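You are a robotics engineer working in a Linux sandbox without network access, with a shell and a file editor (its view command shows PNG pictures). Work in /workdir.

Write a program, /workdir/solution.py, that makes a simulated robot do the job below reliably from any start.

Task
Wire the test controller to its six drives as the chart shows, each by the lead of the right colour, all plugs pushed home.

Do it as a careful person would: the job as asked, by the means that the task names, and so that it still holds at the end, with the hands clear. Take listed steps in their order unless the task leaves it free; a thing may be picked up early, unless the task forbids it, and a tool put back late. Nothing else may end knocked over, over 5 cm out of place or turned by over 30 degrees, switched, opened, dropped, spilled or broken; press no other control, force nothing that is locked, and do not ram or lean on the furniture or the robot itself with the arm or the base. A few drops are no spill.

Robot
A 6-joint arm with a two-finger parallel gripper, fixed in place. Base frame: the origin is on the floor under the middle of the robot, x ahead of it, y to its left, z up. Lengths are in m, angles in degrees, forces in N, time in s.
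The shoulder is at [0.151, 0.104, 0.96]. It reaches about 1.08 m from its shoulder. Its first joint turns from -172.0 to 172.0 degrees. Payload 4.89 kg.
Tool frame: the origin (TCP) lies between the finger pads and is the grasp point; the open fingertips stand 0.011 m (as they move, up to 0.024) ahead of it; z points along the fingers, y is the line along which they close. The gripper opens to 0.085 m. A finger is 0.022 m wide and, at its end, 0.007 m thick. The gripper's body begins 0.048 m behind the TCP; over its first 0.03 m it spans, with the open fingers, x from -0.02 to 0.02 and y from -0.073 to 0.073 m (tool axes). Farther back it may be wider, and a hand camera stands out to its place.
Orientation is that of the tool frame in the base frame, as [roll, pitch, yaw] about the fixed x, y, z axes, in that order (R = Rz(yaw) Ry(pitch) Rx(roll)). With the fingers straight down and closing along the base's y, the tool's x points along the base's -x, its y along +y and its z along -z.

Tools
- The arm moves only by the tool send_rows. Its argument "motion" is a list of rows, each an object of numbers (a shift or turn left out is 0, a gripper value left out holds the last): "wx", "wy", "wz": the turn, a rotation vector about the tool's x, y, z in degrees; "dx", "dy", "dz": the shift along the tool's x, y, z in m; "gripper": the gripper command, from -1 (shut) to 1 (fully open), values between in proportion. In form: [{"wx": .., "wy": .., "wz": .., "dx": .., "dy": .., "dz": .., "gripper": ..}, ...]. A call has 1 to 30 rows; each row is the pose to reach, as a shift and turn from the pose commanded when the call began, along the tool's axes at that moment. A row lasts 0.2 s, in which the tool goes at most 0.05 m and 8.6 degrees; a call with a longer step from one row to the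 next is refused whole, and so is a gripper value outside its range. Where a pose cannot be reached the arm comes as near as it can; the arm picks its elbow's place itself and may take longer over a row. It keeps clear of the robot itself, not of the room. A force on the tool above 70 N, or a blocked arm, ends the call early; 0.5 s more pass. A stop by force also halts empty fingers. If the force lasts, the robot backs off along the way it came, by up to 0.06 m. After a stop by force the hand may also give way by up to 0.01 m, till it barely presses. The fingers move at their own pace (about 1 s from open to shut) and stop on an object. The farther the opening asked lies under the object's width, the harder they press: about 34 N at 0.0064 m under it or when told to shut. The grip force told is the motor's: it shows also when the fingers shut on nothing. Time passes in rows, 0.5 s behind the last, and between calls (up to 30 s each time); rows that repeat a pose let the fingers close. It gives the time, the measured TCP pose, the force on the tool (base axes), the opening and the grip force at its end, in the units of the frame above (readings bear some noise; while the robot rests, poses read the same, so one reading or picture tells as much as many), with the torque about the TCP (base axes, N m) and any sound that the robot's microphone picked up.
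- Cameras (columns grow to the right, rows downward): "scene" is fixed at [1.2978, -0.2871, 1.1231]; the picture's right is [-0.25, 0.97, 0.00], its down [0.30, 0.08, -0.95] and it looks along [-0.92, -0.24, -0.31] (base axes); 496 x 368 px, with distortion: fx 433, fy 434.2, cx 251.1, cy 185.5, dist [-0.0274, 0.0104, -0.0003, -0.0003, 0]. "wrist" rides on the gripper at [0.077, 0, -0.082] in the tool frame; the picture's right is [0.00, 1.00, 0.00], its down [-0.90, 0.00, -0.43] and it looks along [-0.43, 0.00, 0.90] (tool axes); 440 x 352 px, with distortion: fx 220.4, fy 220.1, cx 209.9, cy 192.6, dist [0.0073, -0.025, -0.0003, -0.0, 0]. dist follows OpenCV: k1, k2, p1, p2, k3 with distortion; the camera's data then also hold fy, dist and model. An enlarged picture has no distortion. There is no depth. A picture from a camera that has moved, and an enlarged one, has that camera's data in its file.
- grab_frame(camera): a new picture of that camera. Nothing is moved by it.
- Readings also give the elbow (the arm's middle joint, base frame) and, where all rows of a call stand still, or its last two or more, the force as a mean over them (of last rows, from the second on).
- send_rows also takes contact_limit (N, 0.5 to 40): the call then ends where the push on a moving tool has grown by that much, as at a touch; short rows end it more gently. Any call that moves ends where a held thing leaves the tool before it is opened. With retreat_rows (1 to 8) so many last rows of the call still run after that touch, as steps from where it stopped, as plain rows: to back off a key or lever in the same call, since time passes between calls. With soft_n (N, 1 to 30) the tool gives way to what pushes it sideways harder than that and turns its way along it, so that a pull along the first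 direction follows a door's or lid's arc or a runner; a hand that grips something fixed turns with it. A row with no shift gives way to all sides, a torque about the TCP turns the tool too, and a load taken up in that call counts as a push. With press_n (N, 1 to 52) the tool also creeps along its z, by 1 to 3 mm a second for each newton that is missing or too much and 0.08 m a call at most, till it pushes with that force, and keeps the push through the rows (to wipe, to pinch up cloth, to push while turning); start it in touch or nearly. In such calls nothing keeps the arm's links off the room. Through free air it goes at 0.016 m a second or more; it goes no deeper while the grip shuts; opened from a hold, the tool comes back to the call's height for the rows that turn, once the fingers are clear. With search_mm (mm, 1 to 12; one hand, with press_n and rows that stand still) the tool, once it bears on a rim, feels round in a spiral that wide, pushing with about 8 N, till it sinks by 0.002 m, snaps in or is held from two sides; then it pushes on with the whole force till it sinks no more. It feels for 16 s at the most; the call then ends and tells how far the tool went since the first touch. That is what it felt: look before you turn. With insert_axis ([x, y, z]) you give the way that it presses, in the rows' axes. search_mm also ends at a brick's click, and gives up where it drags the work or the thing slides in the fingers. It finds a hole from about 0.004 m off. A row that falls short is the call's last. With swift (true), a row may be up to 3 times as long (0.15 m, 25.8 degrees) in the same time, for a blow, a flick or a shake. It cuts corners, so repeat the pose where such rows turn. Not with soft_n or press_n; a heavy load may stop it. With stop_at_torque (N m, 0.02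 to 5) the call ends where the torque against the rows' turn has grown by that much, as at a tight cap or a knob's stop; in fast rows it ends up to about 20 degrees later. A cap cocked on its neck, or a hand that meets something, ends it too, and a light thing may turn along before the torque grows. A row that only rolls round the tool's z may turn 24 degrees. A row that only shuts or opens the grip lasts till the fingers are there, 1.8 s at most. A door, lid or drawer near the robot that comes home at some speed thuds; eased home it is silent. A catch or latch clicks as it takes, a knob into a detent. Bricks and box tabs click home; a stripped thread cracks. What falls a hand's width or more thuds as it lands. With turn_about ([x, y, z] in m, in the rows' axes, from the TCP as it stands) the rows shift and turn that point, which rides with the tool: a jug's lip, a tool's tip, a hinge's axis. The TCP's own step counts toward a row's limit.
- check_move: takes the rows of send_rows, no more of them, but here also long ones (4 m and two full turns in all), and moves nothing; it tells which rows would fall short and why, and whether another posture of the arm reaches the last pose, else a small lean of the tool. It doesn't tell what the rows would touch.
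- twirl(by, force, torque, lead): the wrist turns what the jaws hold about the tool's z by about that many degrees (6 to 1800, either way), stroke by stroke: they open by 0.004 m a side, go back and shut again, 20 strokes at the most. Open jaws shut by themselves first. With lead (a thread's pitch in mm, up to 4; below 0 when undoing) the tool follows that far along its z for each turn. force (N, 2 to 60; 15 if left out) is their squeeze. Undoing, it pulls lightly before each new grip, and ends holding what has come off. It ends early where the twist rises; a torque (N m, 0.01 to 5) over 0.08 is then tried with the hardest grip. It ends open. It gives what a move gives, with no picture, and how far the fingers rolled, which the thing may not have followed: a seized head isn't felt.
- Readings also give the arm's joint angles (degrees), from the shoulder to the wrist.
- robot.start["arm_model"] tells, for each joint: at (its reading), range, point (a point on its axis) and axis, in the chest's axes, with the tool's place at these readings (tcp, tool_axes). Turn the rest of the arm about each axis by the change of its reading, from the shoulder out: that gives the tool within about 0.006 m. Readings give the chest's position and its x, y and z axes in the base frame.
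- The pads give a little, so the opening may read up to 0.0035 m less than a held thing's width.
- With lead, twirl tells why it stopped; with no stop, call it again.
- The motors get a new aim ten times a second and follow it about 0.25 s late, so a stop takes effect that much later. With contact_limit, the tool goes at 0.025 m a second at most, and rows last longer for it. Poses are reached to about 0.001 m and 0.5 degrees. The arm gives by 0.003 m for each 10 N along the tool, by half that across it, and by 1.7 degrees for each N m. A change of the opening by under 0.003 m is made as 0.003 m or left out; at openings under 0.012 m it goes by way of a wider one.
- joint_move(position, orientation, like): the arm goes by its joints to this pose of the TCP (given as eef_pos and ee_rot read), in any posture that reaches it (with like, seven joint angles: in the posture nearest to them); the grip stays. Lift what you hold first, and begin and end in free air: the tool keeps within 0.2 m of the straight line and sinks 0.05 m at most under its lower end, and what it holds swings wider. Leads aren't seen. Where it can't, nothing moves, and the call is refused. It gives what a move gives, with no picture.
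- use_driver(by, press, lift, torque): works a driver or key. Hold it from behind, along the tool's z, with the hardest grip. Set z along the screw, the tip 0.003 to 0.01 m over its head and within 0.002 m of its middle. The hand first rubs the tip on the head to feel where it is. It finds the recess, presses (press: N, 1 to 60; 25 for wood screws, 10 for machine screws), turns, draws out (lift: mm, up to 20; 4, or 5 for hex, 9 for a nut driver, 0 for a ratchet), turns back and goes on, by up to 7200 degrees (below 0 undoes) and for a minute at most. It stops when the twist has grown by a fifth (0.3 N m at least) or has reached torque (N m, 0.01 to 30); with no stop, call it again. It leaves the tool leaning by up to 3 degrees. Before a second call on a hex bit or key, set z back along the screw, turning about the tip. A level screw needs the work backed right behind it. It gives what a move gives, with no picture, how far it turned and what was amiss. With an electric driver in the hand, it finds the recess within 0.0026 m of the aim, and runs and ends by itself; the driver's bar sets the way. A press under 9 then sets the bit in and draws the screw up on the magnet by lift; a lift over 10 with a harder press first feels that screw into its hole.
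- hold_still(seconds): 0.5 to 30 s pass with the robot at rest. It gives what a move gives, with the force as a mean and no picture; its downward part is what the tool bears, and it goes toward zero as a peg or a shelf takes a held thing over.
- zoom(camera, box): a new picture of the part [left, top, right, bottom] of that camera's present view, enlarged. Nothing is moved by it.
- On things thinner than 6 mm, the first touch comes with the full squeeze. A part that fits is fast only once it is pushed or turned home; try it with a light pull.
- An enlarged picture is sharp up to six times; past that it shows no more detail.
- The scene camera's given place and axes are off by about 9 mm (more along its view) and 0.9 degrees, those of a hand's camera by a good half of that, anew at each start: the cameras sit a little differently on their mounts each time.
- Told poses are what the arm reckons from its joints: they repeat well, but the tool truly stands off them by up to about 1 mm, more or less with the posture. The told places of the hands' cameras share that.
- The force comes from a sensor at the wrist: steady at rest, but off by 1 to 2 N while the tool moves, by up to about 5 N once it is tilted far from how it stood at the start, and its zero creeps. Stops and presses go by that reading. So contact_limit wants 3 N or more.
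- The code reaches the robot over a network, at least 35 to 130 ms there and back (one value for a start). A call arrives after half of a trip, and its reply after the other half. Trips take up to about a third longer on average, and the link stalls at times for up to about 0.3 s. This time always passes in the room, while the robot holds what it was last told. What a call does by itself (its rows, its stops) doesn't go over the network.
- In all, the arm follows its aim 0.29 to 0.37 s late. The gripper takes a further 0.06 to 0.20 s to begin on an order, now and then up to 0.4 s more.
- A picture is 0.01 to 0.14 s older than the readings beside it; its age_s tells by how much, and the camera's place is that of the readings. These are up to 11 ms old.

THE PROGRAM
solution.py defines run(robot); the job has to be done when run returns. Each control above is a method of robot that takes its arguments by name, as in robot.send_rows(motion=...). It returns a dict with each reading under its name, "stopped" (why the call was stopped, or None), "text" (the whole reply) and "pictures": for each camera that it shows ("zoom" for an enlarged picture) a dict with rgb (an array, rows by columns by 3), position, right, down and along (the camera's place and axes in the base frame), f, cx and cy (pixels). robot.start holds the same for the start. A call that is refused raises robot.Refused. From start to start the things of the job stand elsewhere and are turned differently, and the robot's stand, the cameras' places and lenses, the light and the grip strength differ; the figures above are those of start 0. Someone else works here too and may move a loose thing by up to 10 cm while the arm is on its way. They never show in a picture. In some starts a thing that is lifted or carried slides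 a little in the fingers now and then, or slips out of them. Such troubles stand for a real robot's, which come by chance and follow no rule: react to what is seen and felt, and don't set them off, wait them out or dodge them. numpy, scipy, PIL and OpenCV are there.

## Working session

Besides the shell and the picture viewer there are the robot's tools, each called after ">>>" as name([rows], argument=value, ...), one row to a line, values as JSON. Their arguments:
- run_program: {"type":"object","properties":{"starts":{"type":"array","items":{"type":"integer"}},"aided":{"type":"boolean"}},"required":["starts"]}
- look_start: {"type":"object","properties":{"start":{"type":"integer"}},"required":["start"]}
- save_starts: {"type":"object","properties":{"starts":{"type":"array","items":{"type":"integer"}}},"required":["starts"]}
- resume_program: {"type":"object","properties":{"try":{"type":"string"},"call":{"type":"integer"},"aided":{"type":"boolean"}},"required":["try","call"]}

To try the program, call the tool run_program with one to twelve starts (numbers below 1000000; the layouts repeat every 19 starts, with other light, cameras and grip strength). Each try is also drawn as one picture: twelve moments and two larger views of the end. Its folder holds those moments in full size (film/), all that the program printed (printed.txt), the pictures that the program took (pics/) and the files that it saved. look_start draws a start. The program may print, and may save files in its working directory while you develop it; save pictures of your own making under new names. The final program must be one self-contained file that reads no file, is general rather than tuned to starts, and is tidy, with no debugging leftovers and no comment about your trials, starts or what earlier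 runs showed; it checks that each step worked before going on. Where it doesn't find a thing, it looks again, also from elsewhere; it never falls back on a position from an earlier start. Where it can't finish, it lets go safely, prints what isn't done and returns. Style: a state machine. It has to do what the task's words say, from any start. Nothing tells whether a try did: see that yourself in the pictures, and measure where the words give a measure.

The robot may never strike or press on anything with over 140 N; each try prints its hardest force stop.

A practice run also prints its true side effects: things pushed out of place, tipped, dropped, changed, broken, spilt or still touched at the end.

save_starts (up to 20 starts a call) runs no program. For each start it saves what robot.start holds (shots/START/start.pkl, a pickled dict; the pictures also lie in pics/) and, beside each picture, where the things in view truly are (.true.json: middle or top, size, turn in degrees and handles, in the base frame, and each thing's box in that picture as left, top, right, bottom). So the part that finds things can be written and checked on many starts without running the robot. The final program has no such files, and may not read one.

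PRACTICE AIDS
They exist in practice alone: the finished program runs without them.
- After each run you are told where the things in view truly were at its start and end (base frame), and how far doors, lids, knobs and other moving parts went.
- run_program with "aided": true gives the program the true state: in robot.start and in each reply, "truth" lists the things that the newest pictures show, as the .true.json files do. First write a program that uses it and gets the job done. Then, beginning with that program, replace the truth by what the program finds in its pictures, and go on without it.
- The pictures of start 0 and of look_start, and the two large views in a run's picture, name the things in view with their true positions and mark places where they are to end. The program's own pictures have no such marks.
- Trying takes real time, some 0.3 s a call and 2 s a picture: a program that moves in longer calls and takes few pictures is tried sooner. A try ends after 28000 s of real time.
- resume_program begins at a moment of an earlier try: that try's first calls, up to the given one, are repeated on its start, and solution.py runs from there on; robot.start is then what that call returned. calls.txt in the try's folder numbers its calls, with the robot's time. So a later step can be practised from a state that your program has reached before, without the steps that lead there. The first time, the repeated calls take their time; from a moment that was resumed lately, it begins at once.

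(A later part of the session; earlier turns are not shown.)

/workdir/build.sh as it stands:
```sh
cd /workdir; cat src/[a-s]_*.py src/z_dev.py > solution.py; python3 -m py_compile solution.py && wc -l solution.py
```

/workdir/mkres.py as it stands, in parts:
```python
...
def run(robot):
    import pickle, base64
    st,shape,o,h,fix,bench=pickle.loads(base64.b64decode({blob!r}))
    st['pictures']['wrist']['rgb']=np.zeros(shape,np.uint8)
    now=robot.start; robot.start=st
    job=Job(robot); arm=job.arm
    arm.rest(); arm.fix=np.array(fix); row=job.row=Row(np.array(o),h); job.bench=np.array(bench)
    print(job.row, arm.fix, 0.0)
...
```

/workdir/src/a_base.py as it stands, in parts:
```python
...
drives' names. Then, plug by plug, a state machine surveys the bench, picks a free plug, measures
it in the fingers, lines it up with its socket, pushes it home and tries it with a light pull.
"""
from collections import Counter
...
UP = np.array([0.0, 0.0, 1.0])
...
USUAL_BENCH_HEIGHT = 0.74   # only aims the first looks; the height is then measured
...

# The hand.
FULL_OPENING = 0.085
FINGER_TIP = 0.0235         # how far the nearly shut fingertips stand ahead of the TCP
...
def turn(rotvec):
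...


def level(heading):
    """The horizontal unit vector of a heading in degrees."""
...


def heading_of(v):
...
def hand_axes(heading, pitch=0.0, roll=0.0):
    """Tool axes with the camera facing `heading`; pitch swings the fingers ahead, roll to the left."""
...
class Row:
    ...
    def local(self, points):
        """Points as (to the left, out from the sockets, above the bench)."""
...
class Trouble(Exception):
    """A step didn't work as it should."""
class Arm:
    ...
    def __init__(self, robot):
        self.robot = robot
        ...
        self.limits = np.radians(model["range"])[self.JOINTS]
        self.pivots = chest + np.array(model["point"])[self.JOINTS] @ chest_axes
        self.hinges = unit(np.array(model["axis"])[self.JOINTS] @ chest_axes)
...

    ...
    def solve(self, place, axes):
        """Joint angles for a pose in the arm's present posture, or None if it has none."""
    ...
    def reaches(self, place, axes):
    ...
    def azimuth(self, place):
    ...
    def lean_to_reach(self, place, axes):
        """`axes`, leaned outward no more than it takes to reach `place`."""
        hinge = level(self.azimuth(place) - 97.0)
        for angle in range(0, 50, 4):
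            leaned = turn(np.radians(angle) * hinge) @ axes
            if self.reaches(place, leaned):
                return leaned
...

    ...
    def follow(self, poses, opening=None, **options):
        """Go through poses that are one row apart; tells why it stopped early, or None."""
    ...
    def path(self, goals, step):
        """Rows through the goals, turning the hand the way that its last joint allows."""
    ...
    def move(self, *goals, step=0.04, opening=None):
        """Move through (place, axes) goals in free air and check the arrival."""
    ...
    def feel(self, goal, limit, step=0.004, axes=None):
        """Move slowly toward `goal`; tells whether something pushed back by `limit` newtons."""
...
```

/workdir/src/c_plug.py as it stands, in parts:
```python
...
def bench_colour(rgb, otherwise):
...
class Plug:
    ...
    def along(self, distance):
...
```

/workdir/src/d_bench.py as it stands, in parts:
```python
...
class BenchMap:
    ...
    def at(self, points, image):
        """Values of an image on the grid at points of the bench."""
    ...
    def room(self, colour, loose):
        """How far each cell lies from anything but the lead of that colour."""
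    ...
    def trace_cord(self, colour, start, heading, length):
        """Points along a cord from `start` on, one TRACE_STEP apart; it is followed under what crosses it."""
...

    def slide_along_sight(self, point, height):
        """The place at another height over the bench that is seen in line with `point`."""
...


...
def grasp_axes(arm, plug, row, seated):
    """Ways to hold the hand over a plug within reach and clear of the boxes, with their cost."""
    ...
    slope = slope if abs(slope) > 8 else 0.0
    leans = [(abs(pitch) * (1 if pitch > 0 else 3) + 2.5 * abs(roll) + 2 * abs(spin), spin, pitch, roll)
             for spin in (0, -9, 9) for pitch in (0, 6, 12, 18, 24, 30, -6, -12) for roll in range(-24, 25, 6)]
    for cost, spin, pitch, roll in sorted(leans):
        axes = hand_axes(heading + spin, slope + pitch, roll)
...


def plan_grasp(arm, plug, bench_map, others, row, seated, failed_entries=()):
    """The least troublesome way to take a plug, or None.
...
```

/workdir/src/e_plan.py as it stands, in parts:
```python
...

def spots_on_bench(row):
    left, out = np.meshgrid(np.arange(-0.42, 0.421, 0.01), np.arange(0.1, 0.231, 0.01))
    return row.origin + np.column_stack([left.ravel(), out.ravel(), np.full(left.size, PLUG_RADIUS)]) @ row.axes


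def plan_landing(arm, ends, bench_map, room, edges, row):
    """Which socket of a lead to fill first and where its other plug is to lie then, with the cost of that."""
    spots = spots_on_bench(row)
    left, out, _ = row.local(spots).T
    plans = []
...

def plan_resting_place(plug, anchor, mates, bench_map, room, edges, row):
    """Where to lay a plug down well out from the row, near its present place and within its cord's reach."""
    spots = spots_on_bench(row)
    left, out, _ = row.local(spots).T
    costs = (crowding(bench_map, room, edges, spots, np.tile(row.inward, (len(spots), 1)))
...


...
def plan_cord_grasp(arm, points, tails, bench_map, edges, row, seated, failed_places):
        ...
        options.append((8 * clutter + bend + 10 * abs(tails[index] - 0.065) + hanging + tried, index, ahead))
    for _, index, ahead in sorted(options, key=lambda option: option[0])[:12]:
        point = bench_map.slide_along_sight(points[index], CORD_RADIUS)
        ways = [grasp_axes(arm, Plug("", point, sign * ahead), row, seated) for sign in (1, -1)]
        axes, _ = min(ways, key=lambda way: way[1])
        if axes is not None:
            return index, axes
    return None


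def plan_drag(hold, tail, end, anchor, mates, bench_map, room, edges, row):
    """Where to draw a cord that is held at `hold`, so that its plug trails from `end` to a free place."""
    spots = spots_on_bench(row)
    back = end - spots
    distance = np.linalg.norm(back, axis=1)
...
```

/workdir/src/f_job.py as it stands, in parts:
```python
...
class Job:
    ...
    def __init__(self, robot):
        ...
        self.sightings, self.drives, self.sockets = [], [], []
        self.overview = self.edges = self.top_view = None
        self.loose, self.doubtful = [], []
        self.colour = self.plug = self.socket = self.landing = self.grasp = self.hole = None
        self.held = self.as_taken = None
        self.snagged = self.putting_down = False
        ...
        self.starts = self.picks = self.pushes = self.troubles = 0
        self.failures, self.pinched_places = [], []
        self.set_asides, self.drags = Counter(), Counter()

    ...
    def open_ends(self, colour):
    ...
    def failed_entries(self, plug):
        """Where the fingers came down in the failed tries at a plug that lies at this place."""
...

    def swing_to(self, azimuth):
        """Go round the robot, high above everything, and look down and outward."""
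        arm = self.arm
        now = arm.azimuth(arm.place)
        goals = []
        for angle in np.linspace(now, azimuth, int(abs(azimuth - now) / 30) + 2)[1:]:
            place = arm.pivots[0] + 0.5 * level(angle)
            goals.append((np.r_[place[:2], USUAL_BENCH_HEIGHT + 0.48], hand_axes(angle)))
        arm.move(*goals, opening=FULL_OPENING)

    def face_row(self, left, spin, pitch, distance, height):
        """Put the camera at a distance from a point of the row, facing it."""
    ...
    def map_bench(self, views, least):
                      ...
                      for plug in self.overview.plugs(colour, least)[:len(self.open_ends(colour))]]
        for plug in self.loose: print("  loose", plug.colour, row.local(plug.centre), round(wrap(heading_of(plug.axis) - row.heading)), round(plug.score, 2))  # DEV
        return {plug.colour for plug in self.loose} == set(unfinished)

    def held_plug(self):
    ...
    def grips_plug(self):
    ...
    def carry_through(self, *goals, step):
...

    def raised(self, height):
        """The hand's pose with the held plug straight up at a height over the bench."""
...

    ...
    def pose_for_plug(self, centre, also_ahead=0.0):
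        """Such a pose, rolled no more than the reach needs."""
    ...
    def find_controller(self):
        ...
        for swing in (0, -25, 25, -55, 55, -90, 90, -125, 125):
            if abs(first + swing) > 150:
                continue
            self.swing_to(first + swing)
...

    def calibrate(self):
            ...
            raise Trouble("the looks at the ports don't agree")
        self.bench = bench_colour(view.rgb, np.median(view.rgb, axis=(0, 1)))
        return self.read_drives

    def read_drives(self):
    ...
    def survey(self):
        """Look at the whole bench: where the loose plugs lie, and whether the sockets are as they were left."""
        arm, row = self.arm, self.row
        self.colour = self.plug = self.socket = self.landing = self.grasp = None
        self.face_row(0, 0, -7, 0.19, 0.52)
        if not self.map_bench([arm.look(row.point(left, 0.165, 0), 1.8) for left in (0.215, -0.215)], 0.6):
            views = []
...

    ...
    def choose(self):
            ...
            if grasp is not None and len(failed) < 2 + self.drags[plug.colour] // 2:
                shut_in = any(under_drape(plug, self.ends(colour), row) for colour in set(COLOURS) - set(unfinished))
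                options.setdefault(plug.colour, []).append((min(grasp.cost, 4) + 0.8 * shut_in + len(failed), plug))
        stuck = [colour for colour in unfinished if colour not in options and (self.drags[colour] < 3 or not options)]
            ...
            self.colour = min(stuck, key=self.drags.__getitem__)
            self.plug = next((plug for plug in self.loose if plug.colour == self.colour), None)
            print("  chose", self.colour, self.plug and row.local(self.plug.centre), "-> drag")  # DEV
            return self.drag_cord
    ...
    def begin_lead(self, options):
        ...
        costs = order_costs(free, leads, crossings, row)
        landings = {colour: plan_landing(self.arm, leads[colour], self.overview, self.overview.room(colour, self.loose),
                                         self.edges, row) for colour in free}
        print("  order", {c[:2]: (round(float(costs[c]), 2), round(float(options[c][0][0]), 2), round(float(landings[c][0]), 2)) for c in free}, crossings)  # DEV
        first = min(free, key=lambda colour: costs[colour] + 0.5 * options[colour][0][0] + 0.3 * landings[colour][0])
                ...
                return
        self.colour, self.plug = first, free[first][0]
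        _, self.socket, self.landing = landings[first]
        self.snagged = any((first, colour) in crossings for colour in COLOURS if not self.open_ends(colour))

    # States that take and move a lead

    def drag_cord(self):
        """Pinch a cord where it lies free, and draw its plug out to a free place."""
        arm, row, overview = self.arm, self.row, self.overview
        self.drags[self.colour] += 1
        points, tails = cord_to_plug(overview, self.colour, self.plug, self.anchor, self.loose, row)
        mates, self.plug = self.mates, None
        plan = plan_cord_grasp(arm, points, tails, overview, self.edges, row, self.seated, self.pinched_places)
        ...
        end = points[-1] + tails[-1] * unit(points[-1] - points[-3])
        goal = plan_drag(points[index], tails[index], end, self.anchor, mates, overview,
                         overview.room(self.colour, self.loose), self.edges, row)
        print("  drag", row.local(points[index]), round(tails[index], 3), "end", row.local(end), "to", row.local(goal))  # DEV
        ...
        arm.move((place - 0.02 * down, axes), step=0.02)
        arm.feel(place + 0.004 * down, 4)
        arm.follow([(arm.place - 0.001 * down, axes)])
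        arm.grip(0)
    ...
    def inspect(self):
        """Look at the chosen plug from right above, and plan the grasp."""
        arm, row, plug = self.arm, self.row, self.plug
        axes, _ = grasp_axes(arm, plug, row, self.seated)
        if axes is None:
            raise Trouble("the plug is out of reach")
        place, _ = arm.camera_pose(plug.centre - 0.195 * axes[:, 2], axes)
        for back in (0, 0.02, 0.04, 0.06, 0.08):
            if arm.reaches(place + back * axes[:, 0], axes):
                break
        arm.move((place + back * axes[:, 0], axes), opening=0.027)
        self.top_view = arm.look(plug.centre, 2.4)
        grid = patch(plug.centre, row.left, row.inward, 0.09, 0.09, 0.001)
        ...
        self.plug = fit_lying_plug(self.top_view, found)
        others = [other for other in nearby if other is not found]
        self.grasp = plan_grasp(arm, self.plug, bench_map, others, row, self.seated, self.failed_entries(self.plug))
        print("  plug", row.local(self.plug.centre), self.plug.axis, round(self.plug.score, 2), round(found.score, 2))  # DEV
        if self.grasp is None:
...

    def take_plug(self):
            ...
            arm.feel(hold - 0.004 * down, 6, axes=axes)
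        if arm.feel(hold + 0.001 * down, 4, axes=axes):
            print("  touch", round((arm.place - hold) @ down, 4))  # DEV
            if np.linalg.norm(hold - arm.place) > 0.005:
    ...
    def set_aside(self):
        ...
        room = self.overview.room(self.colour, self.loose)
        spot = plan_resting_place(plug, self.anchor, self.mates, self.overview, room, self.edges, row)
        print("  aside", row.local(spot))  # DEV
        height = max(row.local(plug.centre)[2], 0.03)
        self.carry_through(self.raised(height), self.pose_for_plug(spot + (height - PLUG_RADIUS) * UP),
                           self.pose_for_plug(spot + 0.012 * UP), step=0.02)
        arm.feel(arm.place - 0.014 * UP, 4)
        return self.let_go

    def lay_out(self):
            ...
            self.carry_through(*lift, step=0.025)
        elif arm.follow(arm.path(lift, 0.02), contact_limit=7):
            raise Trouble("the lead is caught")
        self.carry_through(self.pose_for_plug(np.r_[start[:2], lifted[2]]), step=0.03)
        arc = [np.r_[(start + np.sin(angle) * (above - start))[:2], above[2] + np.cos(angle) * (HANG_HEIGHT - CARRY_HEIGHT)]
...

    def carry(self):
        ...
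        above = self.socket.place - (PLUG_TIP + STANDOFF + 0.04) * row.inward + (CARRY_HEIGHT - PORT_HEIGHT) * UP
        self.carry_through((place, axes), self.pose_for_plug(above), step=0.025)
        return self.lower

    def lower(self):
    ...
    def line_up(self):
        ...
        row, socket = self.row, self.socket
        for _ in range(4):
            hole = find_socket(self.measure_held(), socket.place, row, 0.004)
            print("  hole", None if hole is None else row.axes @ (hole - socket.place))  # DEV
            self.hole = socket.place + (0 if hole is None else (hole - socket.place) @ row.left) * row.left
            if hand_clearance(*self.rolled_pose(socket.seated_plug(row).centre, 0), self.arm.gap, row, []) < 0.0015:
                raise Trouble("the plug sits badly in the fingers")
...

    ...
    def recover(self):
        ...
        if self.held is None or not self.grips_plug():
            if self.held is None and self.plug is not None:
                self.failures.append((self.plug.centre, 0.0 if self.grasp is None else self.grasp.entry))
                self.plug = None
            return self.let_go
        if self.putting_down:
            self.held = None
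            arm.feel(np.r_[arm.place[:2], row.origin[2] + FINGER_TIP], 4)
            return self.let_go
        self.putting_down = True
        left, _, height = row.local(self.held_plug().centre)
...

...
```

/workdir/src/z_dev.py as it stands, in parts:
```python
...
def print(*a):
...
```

```bash
cd /workdir && mkdir -p bak/v15 && cp src/*.py bak/v15/ && python3 - <<'E'
import re
def sub(f,a,b,n=1):
    s=open(f).read(); assert s.count(a)>=1,(f,a); 
    if n==1: assert s.count(a)==1,(f,a,s.count(a))
    open(f,'w').write(s.replace(a,b))
A='src/a_base.py'; D='src/d_bench.py'; E_='src/e_plan.py'; F='src/f_job.py'
sub(A,'''it in the fingers, lines it up with its socket, pushes it home and tries it with a light pull.
''','''it in the fingers, lines it up with its socket and pushes it home. At the end each plug is looked
at closely, and any that stands out is plugged in again.
''')
sub(A,'''# The hand.
''','''# The robot.
MAST_ANGLE = -107.5         # of the first joint; beyond it the arm meets the robot's own mast
''')
sub(A,'''        self.pivots = chest''','''        self.limits[0, 0] = np.radians(MAST_ANGLE)
        self.pivots = chest''')
sub(A,'''        """`axes`, leaned outward no more than it takes to reach `place`."""
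        hinge = level(self.azimuth(place) - 97.0)
        for angle in range(0, 50, 4):
            leaned = turn(np.radians(angle) * hinge) @ axes
''','''        """`axes`, leaned outward or away from the mast no more than it takes to reach `place`."""
        hinges = np.array([level(self.azimuth(place) - 97.0), level(self.azimuth(place) + 173.0)])
        for lean in sorted(product(range(0, 50, 4), range(0, 37, 4)), key=np.linalg.norm):
            leaned = turn(np.radians(lean) @ hinges) @ axes
''')
# grasp roll
sub(D,'''    leans = [(abs(pitch) * (1 if pitch > 0 else 3) + 2.5 * abs(roll) + 2 * abs(spin), spin, pitch, roll)
             for spin in (0, -9, 9) for pitch in (0, 6, 12, 18, 24, 30, -6, -12) for roll in range(-24, 25, 6)]
''','''    rolls = range(-24, 25, 6) if row.local(plug.centre)[2] > 0.02 else range(-12, 13, 6)
    leans = [(abs(pitch) * (1 if pitch > 0 else 3) + 2.5 * abs(roll) + 2 * abs(spin), spin, pitch, roll)
             for spin in (0, -9, 9) for pitch in (0, 6, 12, 18, 24, 30, -6, -12) for roll in rolls]
''')
sub(D,'''    def slide_along_sight(self''','''    def passes_under(self, plug, colours):
        """Whether a lead of one of these colours lies across a plug or across the cord behind it."""
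        cord = self.trace_cord(plug.colour, plug.along(PLUG_REAR), heading_of(-plug.axis), 0.15)
        line = np.vstack([plug.along(BARREL_FRONT - 0.003), cord])
        points = np.vstack([line[:1], *(np.linspace(a, b, round(np.linalg.norm(b - a) / 0.001), endpoint=False)
                                        for a, b in zip(line, line[1:]))])
        hidden = self.at(points, self.maps[plug.colour]) < 0.4
        return any(np.sum(hidden & (self.at(points, self.maps[colour]) > 0.6)) >= 3 for colour in colours)

    def slide_along_sight(self''')
# spots
sub(E_,'''def spots_on_bench(row):
    left, out = np.meshgrid(np.arange(-0.42, 0.421, 0.01), np.arange(0.1, 0.231, 0.01))
    return row.origin + np.column_stack([left.ravel(), out.ravel(), np.full(left.size, PLUG_RADIUS)]) @ row.axes


def plan_landing(arm, ends, bench_map, room, edges, row):
    """Which socket of a lead to fill first and where its other plug is to lie then, with the cost of that."""
    spots = spots_on_bench(row)
''','''def spots_on_bench(arm, row):
    """Places for a plug in front of the row, without those where the arm would come near its mast."""
    spots = [row.point(left, out, PLUG_RADIUS)
             for out in np.arange(0.1, 0.231, 0.01) for left in np.arange(-0.42, 0.421, 0.01)]
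    postures = [arm.solve(spot, hand_axes(row.heading)) for spot in spots]
    return np.array([spot for spot, joints in zip(spots, postures)
                     if joints is None or np.degrees(joints[0]) > MAST_ANGLE + 5])


def plan_landing(arm, ends, spots, bench_map, room, edges, row):
    """Which socket of a lead to fill first and where its other plug is to lie then, with the cost of that."""
''')
sub(E_,'''def plan_resting_place(plug, anchor, mates, bench_map, room, edges, row):
    """Where to lay a plug down well out from the row, near its present place and within its cord's reach."""
    spots = spots_on_bench(row)
''','''def plan_resting_place(plug, anchor, mates, spots, bench_map, room, edges, row):
    """Where to lay a plug down well out from the row, near its present place and within its cord's reach."""
''')
sub(E_,'''def plan_drag(hold, tail, end, anchor, mates, bench_map, room, edges, row):
    """Where to draw a cord that is held at `hold`, so that its plug trails from `end` to a free place."""
    spots = spots_on_bench(row)
''','''def plan_drag(hold, tail, end, anchor, mates, spots, bench_map, room, edges, row):
    """Where to draw a cord that is held at `hold`, so that its plug trails from `end` to a free place."""
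''')
sub(E_,'''    for _, index, ahead in sorted(options, key=lambda option: option[0])[:12]:
        point = bench_map.slide_along_sight(points[index], CORD_RADIUS)
        ways = [grasp_axes(arm, Plug("", point, sign * ahead), row, seated) for sign in (1, -1)]
        axes, _ = min(ways, key=lambda way: way[1])
        if axes is not None:
            return index, axes
    return None
''','''    best, least = None, np.inf
    for cost, index, ahead in sorted(options, key=lambda option: option[0]):
        point = bench_map.slide_along_sight(points[index], CORD_RADIUS)
        for sign in (1, -1) if cost < least else ():
            axes, lean_cost = grasp_axes(arm, Plug("", point, sign * ahead), row, seated)
            if cost + 3 * lean_cost < least:
                best, least = (index, axes), cost + 3 * lean_cost
    return best
''')
# job
sub(F,'''        self.overview = self.edges = self.top_view = None
''','''        self.overview = self.edges = self.spots = self.top_view = None
''')
sub(F,'''        self.colour = self.plug = self.socket = self.landing = self.grasp = self.hole = None
''','''        self.colour = self.spotted = self.plug = self.socket = self.landing = self.grasp = self.hole = None
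''')
sub(F,'''        self.failures, self.pinched_places = [], []
''','''        self.failures, self.pinched_places, self.trail = [], [], []
        self.caught = set()
''')
sub(F,'''    def swing_to(self, azimuth):
        """Go round the robot, high above everything, and look down and outward."""
        arm = self.arm
        now = arm.azimuth(arm.place)
        goals = []
        for angle in np.linspace(now, azimuth, int(abs(azimuth - now) / 30) + 2)[1:]:
            place = arm.pivots[0] + 0.5 * level(angle)
            goals.append((np.r_[place[:2], USUAL_BENCH_HEIGHT + 0.48], hand_axes(angle)))
        arm.move(*goals, opening=FULL_OPENING)
''','''    def lookout(self, azimuth):
        """A pose high above everything that looks down and away from the robot."""
        place = self.arm.pivots[0] + 0.5 * level(azimuth)
        return np.r_[place[:2], USUAL_BENCH_HEIGHT + 0.48], hand_axes(azimuth)

    def swing_to(self, azimuth):
        now = self.arm.azimuth(self.arm.place)
        angles = np.linspace(now, azimuth, int(abs(azimuth - now) / 30) + 2)[1:]
        self.arm.move(*(self.lookout(angle) for angle in angles if self.arm.reaches(*self.lookout(angle))),
                      opening=FULL_OPENING)
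''')
sub(F,'''            if abs(first + swing) > 150:
''','''            if abs(first + swing) > 150 or not arm.reaches(*self.lookout(first + swing)):
''')
sub(F,'''    def raised(self, height):''','''    def draw_through(self, *goals):
        """Carry the plug slowly where its cord may catch; tells whether it got through."""
        arm = self.arm
        poses = [(arm.place, arm.axes), *arm.path(goals, 0.02)]
        stopped = arm.follow(poses[1:], contact_limit=7)
        passed = int(np.argmin([np.linalg.norm(place - arm.place) for place, _ in poses]))
        self.trail = poses[:max(passed, 1)]
        if not self.grips_plug():
            raise Trouble("the plug has slipped")
        return not stopped

    def raised(self, height):''')
sub(F,'''        self.bench = bench_colour(view.rgb, np.median(view.rgb, axis=(0, 1)))
''','''        self.bench = bench_colour(view.rgb, np.median(view.rgb, axis=(0, 1)))
        self.spots = spots_on_bench(self.arm, self.row)
''')
sub(F,'''        self.colour = self.plug = self.socket = self.landing = self.grasp = None
        self.face_row(0, 0, -7''','''        self.colour = self.spotted = self.plug = self.socket = self.landing = self.grasp = None
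        self.face_row(0, 0, -7''')
sub(F,'''        for plug in self.loose:
            failed = self.failed_entries(plug)
''','''        finished = set(COLOURS) - set(unfinished)
        on_bench = [plug for plug in self.loose if self.overview.at([plug.centre], self.edges)[0] > 0.003]
        for plug in on_bench:
            trapped = (len(self.open_ends(plug.colour)) == 1 and self.drags[plug.colour] < 2
                       and self.overview.passes_under(plug, finished))
            if trapped or plug.colour in self.caught:
                print("  trapped", plug.colour, trapped)  # DEV
                continue
            failed = self.failed_entries(plug)
''')
sub(F,'''for colour in set(COLOURS) - set(unfinished))
''','''for colour in finished)
''')
sub(F,'''            self.plug = next((plug for plug in self.loose if plug.colour == self.colour), None)
''','''            self.plug = next((plug for plug in on_bench if plug.colour == self.colour), None)
''')
sub(F,'''        landings = {colour: plan_landing(self.arm, leads[colour], self.overview, self.overview.room(colour, self.loose),
                                         self.edges, row) for colour in free}
''','''        landings = {colour: plan_landing(self.arm, leads[colour], self.spots, self.overview,
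                                         self.overview.room(colour, self.loose), self.edges, row) for colour in free}
''')
sub(F,'''        self.colour, self.plug = first, free[first][0]
        _, self.socket, self.landing = landings[first]
''','''        _, self.socket, self.landing = landings[first]
        self.colour, self.plug = first, free[first][0]
        side = (self.landing - self.socket.place) @ row.left
        for plug, mate in permutations(free[first], 2):
            if side * np.cross(plug.axis, mate.centre - plug.centre)[2] > 0:
                self.plug = plug    # with this one in hand, the cord is laid out the way that it curls
''')
sub(F,'''        self.drags[self.colour] += 1
''','''        self.drags[self.colour] += 1
        self.caught.discard(self.colour)
''')
sub(F,'''self.anchor, mates, overview,
''','''self.anchor, mates, self.spots, overview,
''')
sub(F,'''        arm.feel(place + 0.004 * down, 4)
''','''        arm.feel(place + 0.004 * down, 4, step=0.002)
''')
sub(F,'''        arm, row, plug = self.arm, self.row, self.plug
        axes, _ = grasp_axes(arm, plug, row, self.seated)
''','''        arm, row = self.arm, self.row
        plug = self.spotted = self.plug
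        axes, _ = grasp_axes(arm, plug, row, self.seated)
''')
sub(F,'''        for back in (0, 0.02, 0.04, 0.06, 0.08):
            if arm.reaches(place + back * axes[:, 0], axes):
                break
        arm.move((place + back * axes[:, 0], axes), opening=0.027)
''','''        for _ in range(4):
            if not arm.reaches(place, axes):
                place = place + 0.02 * axes[:, 0]
        arm.move((place, arm.lean_to_reach(place, axes)), opening=0.027)
''')
sub(F,'''        others = [other for other in nearby if other is not found]
        self.grasp = plan_grasp(arm, self.plug, bench_map, others, row, self.seated, self.failed_entries(self.plug))
''','''        if self.plug.score < 0.25:
            raise Trouble("the plug doesn't lie flat and free")
        others = [other for other in nearby if other is not found]
        self.grasp = plan_grasp(arm, self.plug, bench_map, others, row, self.seated, self.failed_entries(plug))
''')
sub(F,'''        if arm.feel(hold + 0.001 * down, 4, axes=axes):
''','''        if arm.feel(hold + 0.001 * down, 4, step=0.0025, axes=axes):
''')
sub(F,'''self.anchor, self.mates, self.overview, room''','''self.anchor, self.mates, self.spots, self.overview, room''')
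sub(F,'''        self.carry_through(self.raised(height), self.pose_for_plug(spot + (height - PLUG_RADIUS) * UP),
                           self.pose_for_plug(spot + 0.012 * UP), step=0.02)
        arm.feel(arm.place - 0.014 * UP, 4)
        return self.let_go
''','''        self.draw_through(self.raised(height), self.pose_for_plug(spot + (height - PLUG_RADIUS) * UP))
        self.set_down()
        return self.let_go

    def set_down(self):
        height = self.row.local(self.held_plug().centre)[2] - PLUG_RADIUS
        if height > 0.015 and self.arm.feel(self.arm.place - (height - 0.012) * UP, 4):
            return
        self.arm.feel(self.raised(PLUG_RADIUS + 0.002)[0], 4, step=0.002)
''')
sub(F,'''        elif arm.follow(arm.path(lift, 0.02), contact_limit=7):
            raise Trouble("the lead is caught")
''','''        elif not self.draw_through(*lift):
            return self.put_back
''')
sub(F,'''        self.carry_through((place, axes), self.pose_for_plug(above), step=0.025)
        return self.lower
''','''        return self.lower if self.draw_through((place, axes), self.pose_for_plug(above)) else self.put_back

    def put_back(self):
        """The cord has caught: take the plug back the way it came. The lead is then to be drawn free."""
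        print("  caught")  # DEV
        self.caught.add(self.colour)
        self.carry_through(*self.trail[:0:-1], self.trail[0], step=0.02) if False else None
        self.carry_through(*self.trail[:0:-1] or self.trail, step=0.02)
        self.set_down()
        return self.let_go
''')
sub(F,'''        self.carry_through(*self.trail[:0:-1], self.trail[0], step=0.02) if False else None
''','')
sub(F,'''            if self.held is None and self.plug is not None:
                self.failures.append((self.plug.centre, 0.0 if self.grasp is None else self.grasp.entry))
                self.plug = None
''','''            if self.held is None and self.spotted is not None:
                self.failures.append((self.spotted.centre, 0.0 if self.grasp is None else self.grasp.entry))
                self.spotted = None
''')
sub(F,'''            self.held = None
            arm.feel(np.r_[arm.place[:2], row.origin[2] + FINGER_TIP], 4)
            return self.let_go
''','''            self.set_down()
            return self.let_go
''')
E
sed -i 's/job.bench=np.array(bench)$/job.bench=np.array(bench); job.spots=spots_on_bench(arm,row)/' mkres.py
grep -n "putting_down" src/f_job.py; bash build.sh; python3 -c "import solution"; rm -f log.txt
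```

```text
26:        self.snagged = self.putting_down = False
586:        self.held, self.putting_down = None, False
603:        if self.putting_down:
606:        self.putting_down = True
1867 solution.py
```

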